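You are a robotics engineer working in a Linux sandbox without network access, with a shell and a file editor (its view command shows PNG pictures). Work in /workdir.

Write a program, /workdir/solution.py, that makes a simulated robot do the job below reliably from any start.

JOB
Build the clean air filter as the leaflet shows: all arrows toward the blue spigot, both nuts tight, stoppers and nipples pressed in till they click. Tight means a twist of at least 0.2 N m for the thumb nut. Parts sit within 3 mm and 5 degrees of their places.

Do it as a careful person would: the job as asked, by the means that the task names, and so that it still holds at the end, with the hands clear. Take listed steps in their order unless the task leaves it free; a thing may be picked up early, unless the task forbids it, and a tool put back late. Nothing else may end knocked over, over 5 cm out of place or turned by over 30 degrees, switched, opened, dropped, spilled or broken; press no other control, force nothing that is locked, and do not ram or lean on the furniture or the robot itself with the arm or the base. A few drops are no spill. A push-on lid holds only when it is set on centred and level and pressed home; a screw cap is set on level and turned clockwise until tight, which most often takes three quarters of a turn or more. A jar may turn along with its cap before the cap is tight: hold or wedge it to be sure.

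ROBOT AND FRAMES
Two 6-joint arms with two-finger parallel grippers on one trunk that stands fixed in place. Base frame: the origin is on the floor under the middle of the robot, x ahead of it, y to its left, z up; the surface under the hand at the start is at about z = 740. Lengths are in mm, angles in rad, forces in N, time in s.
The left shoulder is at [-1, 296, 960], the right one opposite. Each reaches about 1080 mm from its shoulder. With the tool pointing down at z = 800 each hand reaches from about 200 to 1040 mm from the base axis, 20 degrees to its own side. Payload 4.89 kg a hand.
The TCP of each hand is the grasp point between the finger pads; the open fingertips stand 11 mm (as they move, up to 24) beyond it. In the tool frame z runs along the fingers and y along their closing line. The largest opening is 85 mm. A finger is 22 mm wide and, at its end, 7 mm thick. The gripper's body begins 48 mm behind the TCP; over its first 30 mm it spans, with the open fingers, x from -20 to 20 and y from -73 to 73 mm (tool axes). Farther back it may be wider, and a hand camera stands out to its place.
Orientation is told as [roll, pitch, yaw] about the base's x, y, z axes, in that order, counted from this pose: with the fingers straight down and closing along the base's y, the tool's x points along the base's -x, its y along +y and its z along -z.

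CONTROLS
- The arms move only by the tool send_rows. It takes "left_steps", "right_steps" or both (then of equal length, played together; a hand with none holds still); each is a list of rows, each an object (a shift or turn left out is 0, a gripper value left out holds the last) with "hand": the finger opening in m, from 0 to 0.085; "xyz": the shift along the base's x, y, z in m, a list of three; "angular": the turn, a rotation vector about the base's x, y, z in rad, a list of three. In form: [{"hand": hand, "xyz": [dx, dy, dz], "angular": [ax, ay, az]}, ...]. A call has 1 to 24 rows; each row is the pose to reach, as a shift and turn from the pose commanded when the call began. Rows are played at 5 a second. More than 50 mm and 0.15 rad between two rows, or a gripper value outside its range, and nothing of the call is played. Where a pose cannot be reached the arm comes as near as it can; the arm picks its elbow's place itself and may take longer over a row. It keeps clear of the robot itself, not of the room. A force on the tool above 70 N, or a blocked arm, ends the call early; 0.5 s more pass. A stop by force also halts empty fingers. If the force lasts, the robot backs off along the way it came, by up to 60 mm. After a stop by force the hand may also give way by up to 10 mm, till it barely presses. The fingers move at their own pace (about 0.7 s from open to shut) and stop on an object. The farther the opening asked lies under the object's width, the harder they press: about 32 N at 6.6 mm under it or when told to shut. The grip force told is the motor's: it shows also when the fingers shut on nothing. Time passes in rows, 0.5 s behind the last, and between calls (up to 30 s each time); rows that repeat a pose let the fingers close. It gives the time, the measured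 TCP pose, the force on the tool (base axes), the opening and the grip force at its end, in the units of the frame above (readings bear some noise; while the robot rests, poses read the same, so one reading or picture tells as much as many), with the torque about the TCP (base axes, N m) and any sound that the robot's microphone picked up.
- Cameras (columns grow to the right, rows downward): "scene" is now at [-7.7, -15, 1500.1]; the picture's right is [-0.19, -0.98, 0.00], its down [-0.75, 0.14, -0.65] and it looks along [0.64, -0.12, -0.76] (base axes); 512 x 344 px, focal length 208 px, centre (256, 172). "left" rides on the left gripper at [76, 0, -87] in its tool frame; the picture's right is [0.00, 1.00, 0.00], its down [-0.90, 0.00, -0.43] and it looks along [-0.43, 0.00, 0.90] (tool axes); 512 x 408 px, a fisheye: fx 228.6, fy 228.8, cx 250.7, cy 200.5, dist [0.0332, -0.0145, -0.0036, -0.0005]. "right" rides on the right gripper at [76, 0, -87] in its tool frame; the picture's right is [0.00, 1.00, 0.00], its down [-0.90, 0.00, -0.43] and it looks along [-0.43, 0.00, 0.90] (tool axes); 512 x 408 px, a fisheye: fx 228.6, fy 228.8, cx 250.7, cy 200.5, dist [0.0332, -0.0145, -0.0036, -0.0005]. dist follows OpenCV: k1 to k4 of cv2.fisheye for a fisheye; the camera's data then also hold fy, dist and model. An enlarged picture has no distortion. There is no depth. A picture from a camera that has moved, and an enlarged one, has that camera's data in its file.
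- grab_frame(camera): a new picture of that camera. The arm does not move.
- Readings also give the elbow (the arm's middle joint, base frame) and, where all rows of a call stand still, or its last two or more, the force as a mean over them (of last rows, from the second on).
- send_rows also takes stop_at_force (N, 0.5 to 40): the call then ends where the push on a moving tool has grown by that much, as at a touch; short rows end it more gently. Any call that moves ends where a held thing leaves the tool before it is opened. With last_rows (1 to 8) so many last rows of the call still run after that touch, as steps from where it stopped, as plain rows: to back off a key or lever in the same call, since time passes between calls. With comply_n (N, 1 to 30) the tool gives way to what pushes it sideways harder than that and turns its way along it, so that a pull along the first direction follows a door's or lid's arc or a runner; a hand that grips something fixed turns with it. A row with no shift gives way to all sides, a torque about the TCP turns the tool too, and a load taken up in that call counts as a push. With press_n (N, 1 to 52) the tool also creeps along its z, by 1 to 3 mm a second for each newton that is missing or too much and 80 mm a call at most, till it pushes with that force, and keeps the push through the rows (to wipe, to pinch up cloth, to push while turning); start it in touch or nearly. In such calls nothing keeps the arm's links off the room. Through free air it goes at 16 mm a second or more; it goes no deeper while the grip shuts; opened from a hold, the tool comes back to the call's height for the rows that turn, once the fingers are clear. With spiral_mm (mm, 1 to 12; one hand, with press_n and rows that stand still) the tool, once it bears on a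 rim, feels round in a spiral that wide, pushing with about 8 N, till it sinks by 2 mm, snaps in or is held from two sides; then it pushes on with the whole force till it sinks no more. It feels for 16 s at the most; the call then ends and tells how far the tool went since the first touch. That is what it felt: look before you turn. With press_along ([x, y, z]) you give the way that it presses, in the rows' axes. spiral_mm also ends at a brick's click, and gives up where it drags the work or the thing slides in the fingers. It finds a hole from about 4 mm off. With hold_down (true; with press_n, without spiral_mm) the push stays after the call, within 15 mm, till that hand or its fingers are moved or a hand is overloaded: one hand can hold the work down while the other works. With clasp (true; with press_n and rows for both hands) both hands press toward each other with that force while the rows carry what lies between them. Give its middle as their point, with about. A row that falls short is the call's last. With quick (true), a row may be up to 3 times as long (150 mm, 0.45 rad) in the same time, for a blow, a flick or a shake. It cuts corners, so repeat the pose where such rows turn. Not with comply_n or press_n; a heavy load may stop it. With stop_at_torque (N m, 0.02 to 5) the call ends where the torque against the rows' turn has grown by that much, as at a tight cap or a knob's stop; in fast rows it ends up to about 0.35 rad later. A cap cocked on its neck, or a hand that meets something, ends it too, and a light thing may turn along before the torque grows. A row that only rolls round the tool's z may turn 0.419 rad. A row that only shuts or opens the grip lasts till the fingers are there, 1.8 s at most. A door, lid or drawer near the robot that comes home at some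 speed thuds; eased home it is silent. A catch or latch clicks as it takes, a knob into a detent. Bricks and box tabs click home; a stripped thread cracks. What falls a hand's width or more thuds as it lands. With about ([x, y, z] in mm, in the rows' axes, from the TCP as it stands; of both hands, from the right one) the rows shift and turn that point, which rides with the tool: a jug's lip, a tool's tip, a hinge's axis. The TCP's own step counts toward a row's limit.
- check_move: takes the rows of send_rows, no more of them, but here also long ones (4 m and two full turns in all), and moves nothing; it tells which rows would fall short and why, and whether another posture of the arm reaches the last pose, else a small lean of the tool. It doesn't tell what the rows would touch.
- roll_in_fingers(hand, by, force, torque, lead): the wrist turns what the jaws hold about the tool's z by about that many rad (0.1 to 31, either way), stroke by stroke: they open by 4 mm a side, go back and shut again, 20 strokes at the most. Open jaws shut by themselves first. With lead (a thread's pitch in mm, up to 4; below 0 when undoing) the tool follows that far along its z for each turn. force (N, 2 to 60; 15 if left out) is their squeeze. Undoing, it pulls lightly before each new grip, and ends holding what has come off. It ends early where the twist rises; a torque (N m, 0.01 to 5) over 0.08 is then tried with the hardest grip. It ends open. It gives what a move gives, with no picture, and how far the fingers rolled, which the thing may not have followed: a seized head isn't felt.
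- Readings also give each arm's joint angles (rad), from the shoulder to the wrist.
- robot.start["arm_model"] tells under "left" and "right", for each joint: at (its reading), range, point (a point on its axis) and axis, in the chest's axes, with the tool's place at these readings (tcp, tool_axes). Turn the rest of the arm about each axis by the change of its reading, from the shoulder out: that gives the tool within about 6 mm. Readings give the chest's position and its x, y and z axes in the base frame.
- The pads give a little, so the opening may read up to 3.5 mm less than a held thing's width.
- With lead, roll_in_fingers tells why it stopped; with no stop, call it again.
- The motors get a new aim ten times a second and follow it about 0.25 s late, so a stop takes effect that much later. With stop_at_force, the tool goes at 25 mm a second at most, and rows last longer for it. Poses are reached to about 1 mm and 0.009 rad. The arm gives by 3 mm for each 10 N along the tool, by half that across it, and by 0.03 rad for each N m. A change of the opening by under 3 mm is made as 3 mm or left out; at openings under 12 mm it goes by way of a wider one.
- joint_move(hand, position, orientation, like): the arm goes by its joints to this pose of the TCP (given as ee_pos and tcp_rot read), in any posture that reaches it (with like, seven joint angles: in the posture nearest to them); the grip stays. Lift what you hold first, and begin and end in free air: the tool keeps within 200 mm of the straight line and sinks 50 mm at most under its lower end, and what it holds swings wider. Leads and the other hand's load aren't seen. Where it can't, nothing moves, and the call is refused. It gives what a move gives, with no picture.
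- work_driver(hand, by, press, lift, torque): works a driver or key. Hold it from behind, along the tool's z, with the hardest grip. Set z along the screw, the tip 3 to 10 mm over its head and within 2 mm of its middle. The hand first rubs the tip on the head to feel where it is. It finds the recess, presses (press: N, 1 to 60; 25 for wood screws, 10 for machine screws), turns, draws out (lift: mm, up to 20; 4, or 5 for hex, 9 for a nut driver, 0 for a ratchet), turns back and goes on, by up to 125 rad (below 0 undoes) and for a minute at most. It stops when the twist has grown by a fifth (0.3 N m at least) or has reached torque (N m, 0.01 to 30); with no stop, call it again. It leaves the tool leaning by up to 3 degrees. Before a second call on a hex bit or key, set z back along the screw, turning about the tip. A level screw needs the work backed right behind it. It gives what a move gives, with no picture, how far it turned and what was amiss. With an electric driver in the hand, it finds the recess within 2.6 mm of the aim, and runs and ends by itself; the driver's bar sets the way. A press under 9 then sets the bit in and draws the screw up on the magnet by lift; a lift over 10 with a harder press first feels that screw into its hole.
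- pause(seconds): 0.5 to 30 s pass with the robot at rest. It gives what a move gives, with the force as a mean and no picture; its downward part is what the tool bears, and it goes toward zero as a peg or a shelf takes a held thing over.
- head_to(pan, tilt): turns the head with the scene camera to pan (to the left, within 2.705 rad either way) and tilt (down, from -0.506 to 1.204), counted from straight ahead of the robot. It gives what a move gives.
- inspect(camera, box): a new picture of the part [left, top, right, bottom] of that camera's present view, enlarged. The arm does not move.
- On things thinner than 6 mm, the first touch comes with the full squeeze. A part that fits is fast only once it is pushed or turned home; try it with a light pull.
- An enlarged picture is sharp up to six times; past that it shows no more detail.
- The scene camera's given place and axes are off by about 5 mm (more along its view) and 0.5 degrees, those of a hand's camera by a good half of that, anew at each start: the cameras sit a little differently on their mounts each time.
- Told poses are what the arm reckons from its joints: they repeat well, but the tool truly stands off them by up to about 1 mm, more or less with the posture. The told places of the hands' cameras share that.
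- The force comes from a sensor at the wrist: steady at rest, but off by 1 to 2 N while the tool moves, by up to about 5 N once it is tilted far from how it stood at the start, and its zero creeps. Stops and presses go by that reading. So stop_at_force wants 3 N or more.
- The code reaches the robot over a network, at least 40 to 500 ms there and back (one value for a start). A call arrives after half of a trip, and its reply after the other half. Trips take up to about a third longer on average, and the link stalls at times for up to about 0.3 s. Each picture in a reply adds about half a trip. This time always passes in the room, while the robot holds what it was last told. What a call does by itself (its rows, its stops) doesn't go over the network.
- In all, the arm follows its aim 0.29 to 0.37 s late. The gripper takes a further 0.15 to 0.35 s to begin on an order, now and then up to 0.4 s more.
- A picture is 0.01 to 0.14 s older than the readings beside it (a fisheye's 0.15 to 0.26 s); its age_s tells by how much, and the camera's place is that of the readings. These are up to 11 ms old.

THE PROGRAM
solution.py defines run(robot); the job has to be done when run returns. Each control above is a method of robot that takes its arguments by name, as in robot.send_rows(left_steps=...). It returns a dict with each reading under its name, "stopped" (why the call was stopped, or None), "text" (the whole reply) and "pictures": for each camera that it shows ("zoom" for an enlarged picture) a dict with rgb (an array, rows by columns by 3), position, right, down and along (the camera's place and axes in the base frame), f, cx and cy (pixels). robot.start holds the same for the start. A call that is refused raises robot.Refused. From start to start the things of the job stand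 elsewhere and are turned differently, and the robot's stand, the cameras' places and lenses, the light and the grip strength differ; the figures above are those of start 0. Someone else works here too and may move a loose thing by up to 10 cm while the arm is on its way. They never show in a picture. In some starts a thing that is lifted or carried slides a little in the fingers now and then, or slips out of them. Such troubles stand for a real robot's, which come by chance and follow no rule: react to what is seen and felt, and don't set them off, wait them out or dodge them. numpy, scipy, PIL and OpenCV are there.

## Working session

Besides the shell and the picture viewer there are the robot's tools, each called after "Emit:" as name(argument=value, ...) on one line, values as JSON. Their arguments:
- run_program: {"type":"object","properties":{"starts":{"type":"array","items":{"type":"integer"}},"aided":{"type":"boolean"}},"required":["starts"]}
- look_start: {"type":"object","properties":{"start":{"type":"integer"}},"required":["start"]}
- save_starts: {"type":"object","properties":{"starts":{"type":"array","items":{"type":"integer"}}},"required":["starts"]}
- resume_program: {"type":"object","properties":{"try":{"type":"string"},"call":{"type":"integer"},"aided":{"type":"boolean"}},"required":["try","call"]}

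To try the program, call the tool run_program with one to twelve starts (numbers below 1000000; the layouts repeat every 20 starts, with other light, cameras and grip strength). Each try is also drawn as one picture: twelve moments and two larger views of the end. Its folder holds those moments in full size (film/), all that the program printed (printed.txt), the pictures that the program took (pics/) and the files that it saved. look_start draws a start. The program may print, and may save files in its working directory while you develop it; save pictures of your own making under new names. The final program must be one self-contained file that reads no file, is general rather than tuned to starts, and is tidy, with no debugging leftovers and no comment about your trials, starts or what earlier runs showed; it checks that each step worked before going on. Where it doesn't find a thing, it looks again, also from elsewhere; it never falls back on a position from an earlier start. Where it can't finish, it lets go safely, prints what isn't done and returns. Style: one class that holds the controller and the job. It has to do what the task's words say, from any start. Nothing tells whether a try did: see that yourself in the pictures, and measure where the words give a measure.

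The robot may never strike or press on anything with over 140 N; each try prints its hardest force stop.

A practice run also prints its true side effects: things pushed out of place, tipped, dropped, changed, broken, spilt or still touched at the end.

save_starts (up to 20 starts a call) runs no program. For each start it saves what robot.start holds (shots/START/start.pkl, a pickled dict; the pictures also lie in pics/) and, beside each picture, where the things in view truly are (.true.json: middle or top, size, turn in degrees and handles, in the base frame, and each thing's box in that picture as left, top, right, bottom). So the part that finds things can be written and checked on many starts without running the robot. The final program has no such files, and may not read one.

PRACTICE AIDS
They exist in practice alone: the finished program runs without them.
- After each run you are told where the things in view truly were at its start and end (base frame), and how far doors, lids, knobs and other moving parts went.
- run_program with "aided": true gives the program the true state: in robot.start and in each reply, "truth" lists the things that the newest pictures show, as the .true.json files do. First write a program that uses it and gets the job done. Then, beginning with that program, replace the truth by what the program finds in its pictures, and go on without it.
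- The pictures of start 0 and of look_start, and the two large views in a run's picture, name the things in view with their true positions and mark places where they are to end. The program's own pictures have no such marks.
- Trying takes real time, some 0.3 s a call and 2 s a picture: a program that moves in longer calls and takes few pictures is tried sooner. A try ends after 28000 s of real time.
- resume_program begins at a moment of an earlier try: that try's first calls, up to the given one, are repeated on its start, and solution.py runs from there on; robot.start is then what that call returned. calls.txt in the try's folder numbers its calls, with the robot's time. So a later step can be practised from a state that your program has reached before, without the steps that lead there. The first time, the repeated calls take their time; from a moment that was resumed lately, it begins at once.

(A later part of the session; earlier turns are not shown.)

```bash
cd /workdir && cat > stats.py <<'E'
import glob,re,sys,collections
rows=[]
for f in sorted(sum((glob.glob(f'runs/{g}_*/log.txt') for g in sys.argv[1:]),[])):
    cur=None
    for l in open(f):
        if l.startswith('PLAN'):
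            m=re.search(r'PLAN (.*?) at .* (left|right) w([\d.]+) o([\d.]+) tilt (\d+)>(\d+) cam (\w+) cost ([\d.]+) (\w+)',l); plan=m.groups()
        m=re.search(r'grasp (\w+) ([\d.]+)',l)
        if m: cur=dict(run=f.split('/')[1],plan=plan,kind=m.group(1),w=float(m.group(2)),res='ok',slide=0); rows.append(cur)
        m=re.search(r' grip (\w+) ([\d.]+) d \[(.*?)\] r \[(.*?)\]',l)
        if m and cur: cur['slide']=max(cur['slide'],max(abs(float(v)) for v in m.group(3).split()))
        if l.startswith('TROUBLE') and cur and cur['res']=='ok':
            cur['res']='inj' if 'injected' in l else 'SLIP' if ('left the tool' in l or 'slipped' in l) else 'noclose' if 'did not close' in l else 'other'
        if l.startswith('PLAN'): cur=None
G=collections.defaultdict(list)
for r in rows: G[(r['kind'] if r['kind'] not in('stopper','nipple') else 'plug',round(float(r['plan'][2])),r['plan'][4],r['plan'][8])].append(r)
for k in sorted(G):
    v=G[k]; c=collections.Counter(r['res'] for r in v); ws=[r['w'] for r in v]
    print(k,len(v),dict(c),'w',min(ws),max(ws),'slid>3',sum(r['slide']>3 for r in v),[(r['run'][-3:],r['w']) for r in v if r['res']=='SLIP'])
E
python stats.py 013 014 015
```

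```text
('cartridge', 16, '0', 'direct') 219 {'ok': 209, 'SLIP': 3, 'other': 1, 'inj': 6} w 15.8 16.1 slid>3 7 [('301', 15.9), ('309', 16.0), ('319', 16.0)]
('cartridge', 16, '0', 'relay') 5 {'ok': 5} w 15.8 16.0 slid>3 0 []
('cartridge', 16, '15', 'direct') 30 {'ok': 29, 'inj': 1} w 15.8 16.1 slid>3 1 []
('cartridge', 16, '30', 'direct') 7 {'ok': 6, 'other': 1} w 15.8 16.0 slid>3 0 []
('cartridge', 16, '30', 'relay') 3 {'ok': 3} w 16.0 16.1 slid>3 0 []
('cartridge', 16, '40', 'direct') 3 {'ok': 3} w 16.0 16.0 slid>3 1 []
('cartridge', 16, '40', 'relay') 3 {'ok': 3} w 15.9 16.0 slid>3 1 []
('cartridge', 55, '0', 'relay') 2 {'ok': 2} w 54.7 55.0 slid>3 0 []
('cartridge', 55, '15', 'relay') 5 {'ok': 5} w 54.7 55.3 slid>3 1 []
('cartridge', 55, '30', 'relay') 13 {'ok': 13} w 54.7 55.4 slid>3 2 []
('cartridge', 55, '40', 'relay') 6 {'ok': 6} w 54.8 55.3 slid>3 0 []
('cover', 36, '0', 'direct') 32 {'ok': 31, 'SLIP': 1} w 35.8 36.1 slid>3 1 [('313', 35.9)]
('nut', 26, '0', 'direct') 86 {'ok': 56, 'other': 17, 'noclose': 5, 'SLIP': 2, 'inj': 6} w 0.0 26.9 slid>3 2 [('313', 26.7), ('401', 26.8)]
('nut', 26, '0', 'relay') 3 {'ok': 3} w 26.5 26.9 slid>3 0 []
('nut', 26, '15', 'relay') 6 {'ok': 4, 'SLIP': 1, 'inj': 1} w 26.4 26.8 slid>3 0 [('310', 26.8)]
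('nut', 26, '30', 'relay') 1 {'ok': 1} w 26.8 26.8 slid>3 0 []
('nut', 26, '40', 'relay') 3 {'ok': 3} w 25.9 26.7 slid>3 0 []
('nut', 26, '50', 'relay') 3 {'ok': 3} w 26.0 26.7 slid>3 0 []
('plug', 16, '0', 'relay') 35 {'ok': 31, 'inj': 3, 'noclose': 1} w 0.0 16.1 slid>3 0 []
('plug', 16, '15', 'relay') 5 {'ok': 3, 'inj': 2} w 15.6 16.0 slid>3 0 []
('plug', 16, '20', 'relay') 7 {'ok': 5, 'SLIP': 2} w 14.4 15.6 slid>3 0 [('412', 14.7), ('412', 14.4)]
('plug', 16, '25', 'relay') 8 {'ok': 5, 'inj': 3} w 15.1 15.6 slid>3 0 []
('plug', 16, '30', 'direct') 10 {'ok': 8, 'other': 2} w 15.6 16.1 slid>3 0 []
('plug', 16, '30', 'relay') 1 {'ok': 1} w 15.6 15.6 slid>3 0 []
('plug', 16, '36', 'relay') 2 {'ok': 2} w 15.2 15.3 slid>3 0 []
('plug', 16, '40', 'direct') 146 {'ok': 117, 'other': 13, 'SLIP': 5, 'noclose': 2, 'inj': 9} w 0.0 16.1 slid>3 0 [('307', 16.0), ('400', 16.0), ('400', 15.6), ('401', 16.1), ('401', 16.1)]
('plug', 16, '40', 'relay') 4 {'ok': 4} w 15.6 16.0 slid>3 0 []
('plug', 16, '50', 'direct') 2 {'ok': 2} w 15.5 15.9 slid>3 0 []
('plug', 19, '15', 'relay') 1 {'noclose': 1} w 8.0 8.0 slid>3 0 []
('plug', 19, '25', 'relay') 2 {'noclose': 1, 'inj': 1} w 0.0 15.8 slid>3 0 []
('plug', 21, '30', 'relay') 3 {'noclose': 1, 'SLIP': 1, 'ok': 1} w 13.2 21.6 slid>3 0 [('402', 21.6)]
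('plug', 37, '0', 'relay') 5 {'ok': 4, 'inj': 1} w 36.3 36.5 slid>3 0 []
('plug', 37, '15', 'relay') 2 {'ok': 2} w 36.3 36.5 slid>3 0 []
('plug', 37, '30', 'relay') 3 {'ok': 1, 'noclose': 2} w 13.7 36.3 slid>3 0 []
```

```bash
cd /workdir && for s in 415 416 418; do awk '/INJECT nut/{f=1} f' runs/015_start$s/log.txt | cut -c1-200 | grep -v "seat cover\|seated" | awk '{print} /roll nut/{exit}' | head -40; echo; done; for s in 400 403; do grep -B4 -A5 "stopper: the fingers did not" runs/015_start$s/log.txt | cut -c1-200; echo; done
```

```text
INJECT nut row 5/16 tool (679.6,157.4,880.4) yaw 159.3 up [ 0.01 -0.01 -1.  ]
TROUBLE [61] #221 t426.9 thumb nut: the held thing left the tool (injected); tool (679.6,157.4,880.4) yaw 159.3 up [ 0.01 -0.01 -1.  ] w 0.0
SURVEY BEGIN [63] lost_at [679.7 157.4 910.4] ['thumb nut']
SURVEY t 434.9 [64] stopper 626,-251 0.85; thumb n 624,215 0.84; thumb n 523,-344 0.83; blue ni 529,183 0.82; stopper 847,21 0.77; stopper 673,-223 0.74; red nip 842,-50 0.68 MISSING []
PLAN thumb nut at [623.65 214.87 740.  ] up [0. 0. 1.] right w26 o40 tilt 0>0 cam low cost 0.4 direct 0.2s #227
  [65] #229 t440 confirm nut fill 0.66 [ 0.32 -0.83  0.06   nan] 0.76 d [-0.98  0.21  0.  ] r [ 0.    0.   -0.08] 
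  [65] #232 t447 grasp nut 26.00 d [-0.67  0.03  0.4 ] r [-0.31  0.01 -0.01] 
  [67] #236 t453 grip nut 0.76 d [-0.48 -0.28 -0.03] r [-0.16  0.72  0.  ] 
  [67] #239 t458 insert nut 3.51 d [-0.04 -0.33  3.51] r [ 0.16  0.01 -0.07] F [0.0, -0.5, 0.4] z 856.7
  [69] #242 t459 grip nut 0.74 d [-0.03 -0.01  3.48] r [-0.14 -1.93 -0.  ] 
  [69] #245 t464 insert nut 0.60 d [-0.04 -0.21  0.6 ] r [-0.11 -0.13 -0.11] F [-0.2, -0.6, 0.1] z 857.3
   #247 t533.8 roll_in_fingers ['fingers rolled: 18.675', 'strokes: 7']
  [69] #247 t534 roll nut 4.80 d [0. 0. 0.] r [0. 0. 0.] F [-0.2, 0.2, 0.0] z 854.2

INJECT nut row 1/23 tool (665.0,329.6,809.3) yaw -141.9 up [ 0.12  0.14 -0.98]
TROUBLE [61] #205 t416.8 thumb nut: the held thing left the tool (injected); tool (665.0,329.6,809.3) yaw -141.9 up [ 0.12  0.14 -0.98] w 0.0
SURVEY BEGIN [63] lost_at [665.  329.  839.7] ['thumb nut']
SURVEY t 425.3 [64] stopper 694,180 0.89; thumb n 717,-379 0.85; stopper 662,-423 0.84; stopper 790,32 0.82; red nip 560,-116 0.81; thumb n 729,354 0.79; blue ni 634,14 0.59 MISSING []
PLAN thumb nut at [729.36 353.57 755.  ] up [-0. -0. -1.] left w26 o40 tilt 50>40 cam low cost 9.9 relay [519.27 122.79 753.  ] 0.4s #211
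  [65] #214 t436 confirm nut fill 0.74 [ 0.31 -0.8   0.12   nan] 0.72 d [-0.07  2.06  0.  ] r [ 0.    0.   -0.01] 
  [65] #219 t447 grasp nut 26.70 d [-0.02 -0.38 -0.35] r [0.33 0.42 0.05] 
  [66] #223 t457 grip nut 0.52 d [ 0.02 -0.67 -2.13] r [-0.38  5.06 -0.11] 
PLAN thumb nut at [519.27 122.79 753.  ] up [1. 0. 0.] left w26 o40 tilt 40>50 cam low cost 8.7 relay [499.32 102.74 740.  ] 1.2s #227
  [67] #229 t470 confirm nut fill 0.78 [ 0.32 -0.79 -0.01   nan] 0.66 d [ 2.68 -2.77  0.  ] r [ 0.    0.   -6.15] 
  [67] #232 t479 grasp nut 26.70 d [ 0.38 -0.37  0.43] r [-0.25 -0.27 -0.08] 
  [68] #235 t486 grip nut 0.61 d [ 0.71 -1.03 -0.84] r [ 0.08  1.27 -0.1 ] 
PLAN thumb nut at [499.32 102.74 740.  ] up [0. 0. 1.] left w26 o40 tilt 0>0 cam low cost 0.5 direct 0.2s #239
  [69] #241 t497 confirm nut fill 0.28 [ 0.35 -0.89 -0.1    nan] 0.74 d [ 0.59 -0.48  0.  ] r [ 0.    0.   -0.08] 
TROUBLE [70] #242 t497.4 thumb nut: it is no longer where it was; tool (499.9,103.2,839.9) yaw -179.9 up [ 0.01  0.   -1.  ] w 50.5
SURVEY BEGIN [72] lost_at [499.32 102.74 750.  ] ['thumb nut']
SURVEY t 506.7 [73] stopper 694,180 0.89; thumb n 500,103 0.87; thumb n 717,-379 0.85; stopper 662,-423 0.84; stopper 790,32 0.82; red nip 560,-116 0.81; blue ni 634,14 0.59 MISSING []
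PLAN thumb nut at [ 716.9  -379.11  740.  ] up [0. 0. 1.] right w26 o40 tilt 0>0 cam low cost 2.0 direct 0.2s #248
  [74] #251 t518 confirm nut fill 0.98 [ 0.32 -0.8   0.02   nan] 0.76 d [-0.44 -0.18  0.  ] r [ 0.    0.   -0.09] 
  [74] #254 t526 grasp nut 0.00 d [ 0.34 -0.32 -0.5 ] r [-0.06 -0.3  -0.05] 
TROUBLE [75] #256 t527.9 thumb nut: the fingers did not close on it; tool (716.8,-379.6,768.0) yaw 99.9 up [ 0.01 -0.   -1.  ] w 39.9
SURVEY BEGIN [77] lost_at [ 716.46 -379.28  750.  ] ['thumb nut']
SURVEY t 538.6 [78] stopper 694,180 0.89; thumb n 500,103 0.87; stopper 662,-423 0.84; stopper 790,32 0.82; red nip 560,-116 0.81; thumb n 772,-314 0.79; blue ni 634,14 0.59 MISSING []
PLAN thumb nut at [ 772.15 -313.78  740.  ] up [0. 0. 1.] right w26 o40 tilt 0>0 cam low cost 0.5 direct 0.2s #262
  [79] #264 t544 confirm nut fill 0.69 [ 0.34 -0.87  0.05   nan] 0.77 d [ 0.13 -0.11  0.  ] r [0.   0.   0.02] 
  [79] #268 t553 grasp nut 26.70 d [0.41 0.49 0.  ] r [0.23 0.01 0.27] 
  [81] #272 t560 grip nut 0.76 d [0.48 0.02 0.7 ] r [0.13 0.15 0.  ] 
  [81] #275 t565 insert nut -0.72 d [ 0.11 -0.33 -0.72] r [-0.    0.23 -0.29] F [0.8, -0.3, 1.6] z 852.9
   #277 t634.2 roll_in_fingers ['fingers rolled: 19.373', 'strokes: 7']
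  [81] #277 t634 roll nut 4.78 d [0. 0. 0.] r [0. 0. 0.] F [0.5, -0.3, 0.7] z 851.1

INJECT nut row 2/16 tool (809.2,53.3,879.9) yaw -146.3 up [ 0.  0. -1.]
TROUBLE [97] #343 t786.4 thumb nut: the held thing left the tool (injected); tool (809.2,53.3,879.9) yaw -146.3 up [ 0.  0. -1.] w 0.0
SURVEY BEGIN [99] lost_at [809.6  53.7 910.3] ['thumb nut']
SURVEY t 798.6 [100] thumb n 836,35 0.89; stopper 729,-364 0.83; stopper 486,-83 0.83; red nip 600,-449 0.80; thumb n 489,241 0.78; stopper 681,-131 0.77; blue ni 803,225 0.74 MISSING []
PLAN thumb nut at [835.8   35.25 740.  ] up [0. 0. 1.] right w26 o40 tilt 0>0 cam low cost 0.5 direct 0.2s #349
  [101] #351 t807 confirm nut fill 0.85 [ 0.36 -0.87  0.05   nan] 0.76 d [-0.01  0.26  0.  ] r [0. 0. 0.] 
  [101] #355 t816 grasp nut 0.00 d [-0.3  -0.31  0.  ] r [-0.37  0.09  0.44] 
TROUBLE [102] #357 t817.7 thumb nut: the fingers did not close on it; tool (835.5,35.2,768.5) yaw -166.6 up [-0.   -0.01 -1.  ] w 40.2
SURVEY BEGIN [104] lost_at [835.8   35.51 750.  ] ['thumb nut']
SURVEY t 838.9 [105] stopper 729,-364 0.83; stopper 486,-83 0.83; blue ni 805,226 0.82; red nip 600,-449 0.80; thumb n 863,-27 0.80; thumb n 489,241 0.78; stopper 681,-131 0.77 MISSING []
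PLAN thumb nut at [488.83 240.6  740.  ] up [0. 0. 1.] left w26 o40 tilt 0>0 cam low cost 0.5 direct 0.4s #365
  [106] #367 t847 confirm nut fill 0.70 [ 0.31 -0.83  0.11   nan] 0.74 d [-0.25 -0.98  0.  ] r [ 0.    0.   -0.26] 
  [106] #372 t858 grasp nut 26.90 d [ 0.62 -0.11  0.3 ] r [ 0.07 -0.2   0.3 ] 
  [108] #376 t865 grip nut 0.67 d [1.58 0.26 0.07] r [-0.12  0.89  0.  ] 
  [108] #380 t872 insert nut 0.01 d [-0.49 -0.03  0.01] r [-0.17  0.37 -0.13] F [-3.5, 1.8, 0.3] z 853.3
   #382 t937.4 roll_in_fingers ['fingers rolled: 16.755', 'strokes: 6']
  [108] #382 t937 roll nut 5.11 d [0. 0. 0.] r [0. 0. 0.] F [0.3, 0.1, -0.7] z 851.1

  [77] #293 t841 press stopper 1.00 d [ 0.18 -0.04  0.2 ] r [ 0.09 -0.15  0.11] F [-0.3, -0.1, 4.1] z 855.1
PLAN stopper at [ 877.65 -413.4   748.  ] up [-0.91  0.42  0.  ] right w16 o30 tilt 40>50 cam low cost 12.4 direct 0.6s #294
  [78] #297 t850 confirm stopper fill 0.87 [ 0.1  -0.07 -0.27   nan] 0.80 d [0.13 0.85 0.  ] r [-0.   -0.    0.44] 
  [78] #300 t856 grasp stopper 0.00 d [ 0.33 -0.01 -0.06] r [ 0.33 -0.02  0.21] 
TROUBLE [79] #302 t857.8 stopper: the fingers did not close on it; tool (858.2,-403.5,766.4) yaw -24.5 up [ 0.59 -0.26 -0.77] w 30.0
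  [80] #305 t863 seat cover 0.89 d [0.25 0.17 0.  ] r [ 0.    0.   -0.09] 
  [81] #306 t863 seated stopper fill 0.31 unl 0.27 0.47 d [-1.25  0.25 -0.02] r [0. 0. 0.] 
SURVEY BEGIN [81] lost_at [ 871.41 -409.65  748.  ] ['stopper']
SURVEY t 866.8 [82] stopper 504,-438 0.93; stopper 900,-464 0.83; red nip 545,-412 0.81; blue ni 603,236 0.74 MISSING []
PLAN stopper at [ 504.11 -437.76  748.  ] up [-0.23  0.97  0.  ] right w16 o30 tilt 40>50 cam high cost 10.4 direct 0.5s #308

  [82] #301 t951 press stopper 1.00 d [ 0.59 -0.39  0.56] r [0.   0.   0.38] F [-1.1, 0.4, 2.9] z 855.5
PLAN stopper at [ 528.16 -215.28  748.  ] up [ 0.78 -0.63  0.  ] left w16 o30 tilt 0>0 cam low cost 0.3 relay [ 415.67 -219.58  748.  ] 1.1s #302
  [83] #304 t957 confirm stopper fill 0.87 [ 0.1  -0.03 -0.2    nan] 0.73 d [-0.48  0.3   0.  ] r [-0.   -0.   -0.86] 
  [83] #309 t967 grasp stopper 0.00 d [ 0.05 -0.21 -0.5 ] r [ 0.09 -0.07 -0.29] 
TROUBLE [84] #311 t968.4 stopper: the fingers did not close on it; tool (533.1,-219.7,764.5) yaw 139.7 up [ 0.  0. -1.] w 30.0
  [85] #314 t974 seat cover 0.87 d [-0.91 -1.18  0.  ] r [ 0.    0.   -0.02] 
  [86] #315 t974 seated stopper fill 0.10 unl 0.25 0.41 d [ 1.53 -0.3  -0.  ] r [0. 0. 0.] 
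SURVEY BEGIN [86] lost_at [ 533.05 -219.49  748.  ] ['stopper']
SURVEY t 977.5 [87] stopper 800,-359 0.92; red nip 556,107 0.83; stopper 477,-202 0.83; blue ni 747,108 0.75 MISSING []
PLAN stopper at [ 476.52 -202.17  748.  ] up [ 0.78 -0.62  0.  ] right w16 o30 tilt 40>50 cam high cost 12.0 direct 0.5s #317
```

```bash
cd /workdir && grep -h -B2 -A2 "insert spiral" runs/01[345]_*/log.txt | grep -v "seated\|seat cover" | cut -c1-190; grep -h "insert \(stopper\|nipple\)" runs/01[345]_*/log.txt | awk '{print $6}' | sort -n | awk '{a[NR]=$1} END{for(i=1;i<=NR;i+=8) printf "%s ",a[i]; print a[NR], NR}'
```

```text
  [89] #358 t1053 insert nipple 5.02 d [0.08 0.49 5.02] r [ 0.13 -0.03  0.25] F [2.5, 0.5, 0.9] z 850.4
   #359 t1061.6 send_rows ['the right tool went since the first touch: [1.5, 0.3, -6.5]', 'stopped in row 3 (right hand): it sank and bears again, or is held from two sides; the commanded po
  [89] #359 t1062 insert spiral -1.28 d [ 1.68  0.79 -1.28] r [1.33 0.3  2.29] F [2.2, 0.0, 0.5] z 844.1
TROUBLE [91] #364 t1069.4 red nipple: it does not stand in its hole; tool (698.6,-116.0,910.0) yaw -179.9 up [-0.  0. -1.] w 0.0
--
  [83] #335 t961 insert stopper 2.88 d [-0.02  0.46  2.88] r [-0.19 -0.09  0.21] F [-2.0, 3.2, -0.5] z 845.9
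   #336 t966.4 send_rows ['the right tool went since the first touch: [-1.1, -0.7, 0.1]', 'stopped in row 3 (right hand): it sank and bears again, or is held from two sides; the commanded po
  [83] #336 t966 insert spiral -1.02 d [-1.12 -0.04 -1.02] r [ 0.07 -1.02 -1.18] F [-1.1, 3.2, 0.6] z 842.0
   #344 t983.3 send_rows ['heard: snap']
--
  [80] #307 t1000 insert stopper 3.56 d [ 0.54 -0.32  3.56] r [ 0.04 -0.01  0.03] F [-2.8, -0.6, -0.4] z 845.7
   #308 t1018.1 send_rows ['the right tool went since the first touch: [-4.4, -0.7, -0.1]']
  [80] #308 t1018 insert spiral -0.84 d [-4.36 -1.22 -0.84] r [ 0.84 -0.14 -2.57] F [-3.3, 2.8, 9.2] z 841.3
TROUBLE [82] #313 t1027.7 stopper: it is not seen in its place; tool (599.7,-101.8,895.0) yaw -150.4 up [ 0. -0. -1.] w 0.0
--
  [76] #299 t883 insert stopper 3.06 d [-0.08 -0.56  3.06] r [ 0.21 -0.05 -0.32] F [-0.4, -0.1, 2.2] z 845.3
   #300 t901.1 send_rows ['the right tool went since the first touch: [-3.2, -1.0, -0.6]']
  [76] #300 t901 insert spiral -1.44 d [-3.38 -1.36 -1.44] r [-0.86 -0.65  3.1 ] F [-4.5, -1.1, 9.7] z 840.8
   #307 t915.3 send_rows ['heard: snap']
--
  [132] #499 t1263 insert nipple 6.58 d [-0.7  -0.38  6.58] r [ 0.09 -0.09 -0.15] F [0.9, -1.0, 1.3] z 847.9
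   #500 t1266.7 send_rows ['the right tool went since the first touch: [1.8, -0.8, -2.0]', 'stopped in row 3 (right hand): the held thing left the tool; the commanded pose is now the measure
  [132] #500 t1267 insert spiral 4.78 d [ 1.4  -1.18  4.78] r [-0.14  0.24  0.07] F [0.5, -1.2, 0.7] z 846.1
TROUBLE [133] #501 t1266.7 blue nipple: it slipped out of the fingers; tool (714.8,-221.5,846.1) yaw 89.4 up [-0.    0.76 -0.65] w 0.0
--
  [79] #291 t901 insert stopper 3.55 d [-0.25  0.24  3.55] r [-0.03  0.47 -0.1 ] F [0.2, 2.3, -2.2] z 845.5
   #292 t919.1 send_rows ['the right tool went since the first touch: [-2.4, -0.3, -1.0]']
  [79] #292 t919 insert spiral -0.95 d [-2.55 -0.06 -0.95] r [ 0.   -0.75 -1.66] F [-0.7, -0.3, 9.0] z 841.0
   #300 t936.4 send_rows ['heard: snap']
--
  [112] #419 t1218 insert stopper 3.09 d [0.37 0.5  3.09] r [-0.03  0.11  0.04] F [-0.8, 0.4, -0.2] z 844.7
   #420 t1235.3 send_rows ['the right tool went since the first touch: [-1.1, -1.6, -0.2]']
  [112] #420 t1235 insert spiral -0.91 d [-0.93 -1.2  -0.91] r [ 1.17 -0.26  0.8 ] F [5.6, 2.4, 4.4] z 840.7
   #428 t1251.2 send_rows ['heard: snap']
--
  [116] #442 t1277 insert nipple 3.09 d [ 0.12 -0.02  3.09] r [ 0.3  -0.01 -0.08] F [-0.1, 0.1, -0.5] z 845.0
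   #443 t1295.2 send_rows ['the right tool went since the first touch: [-0.8, -1.0, -0.2]']
  [116] #443 t1295 insert spiral -1.21 d [-0.78 -1.02 -1.21] r [ 1.5  -0.19 -1.75] F [-5.5, -2.0, 9.9] z 840.7
   #450 t1310.8 send_rows ['heard: snap']
--
  [99] #369 t1021 insert stopper 3.21 d [0.12 0.26 3.21] r [-0.28  0.18 -0.26] F [-1.8, -0.2, 1.3] z 844.5
   #370 t1029.0 send_rows ['the left tool went since the first touch: [-0.8, 1.0, 0.0]', 'stopped in row 3 (left hand): it sank and bears again, or is held from two sides; the commanded pose
  [99] #370 t1029 insert spiral -0.09 d [-0.48  1.16 -0.09] r [-1.15 -0.35 -1.65] F [-1.1, -0.7, 1.7] z 841.2
   #377 t1043.6 send_rows ['heard: snap']
--
  [123] #448 t1328 insert stopper 2.33 d [0.19 0.01 2.33] r [ 0.01 -0.03  0.16] F [0.4, 0.9, -0.6] z 843.8
   #449 t1333.7 send_rows ['the right tool went since the first touch: [-1.4, -0.8, 0.2]', 'stopped in row 3 (right hand): it sank and bears again, or is held from two sides; the commanded p
  [123] #449 t1334 insert spiral -0.77 d [-1.31 -0.59 -0.77] r [ 0.27 -0.73 -0.91] F [1.2, 1.3, 0.7] z 840.7
   #455 t1348.2 send_rows ['heard: snap']
-2.87 -1.63 -1.16 -0.94 -0.82 -0.75 -0.68 -0.52 -0.42 -0.36 -0.25 -0.16 -0.01 0.14 0.29 0.64 3.09 6.58 134
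```

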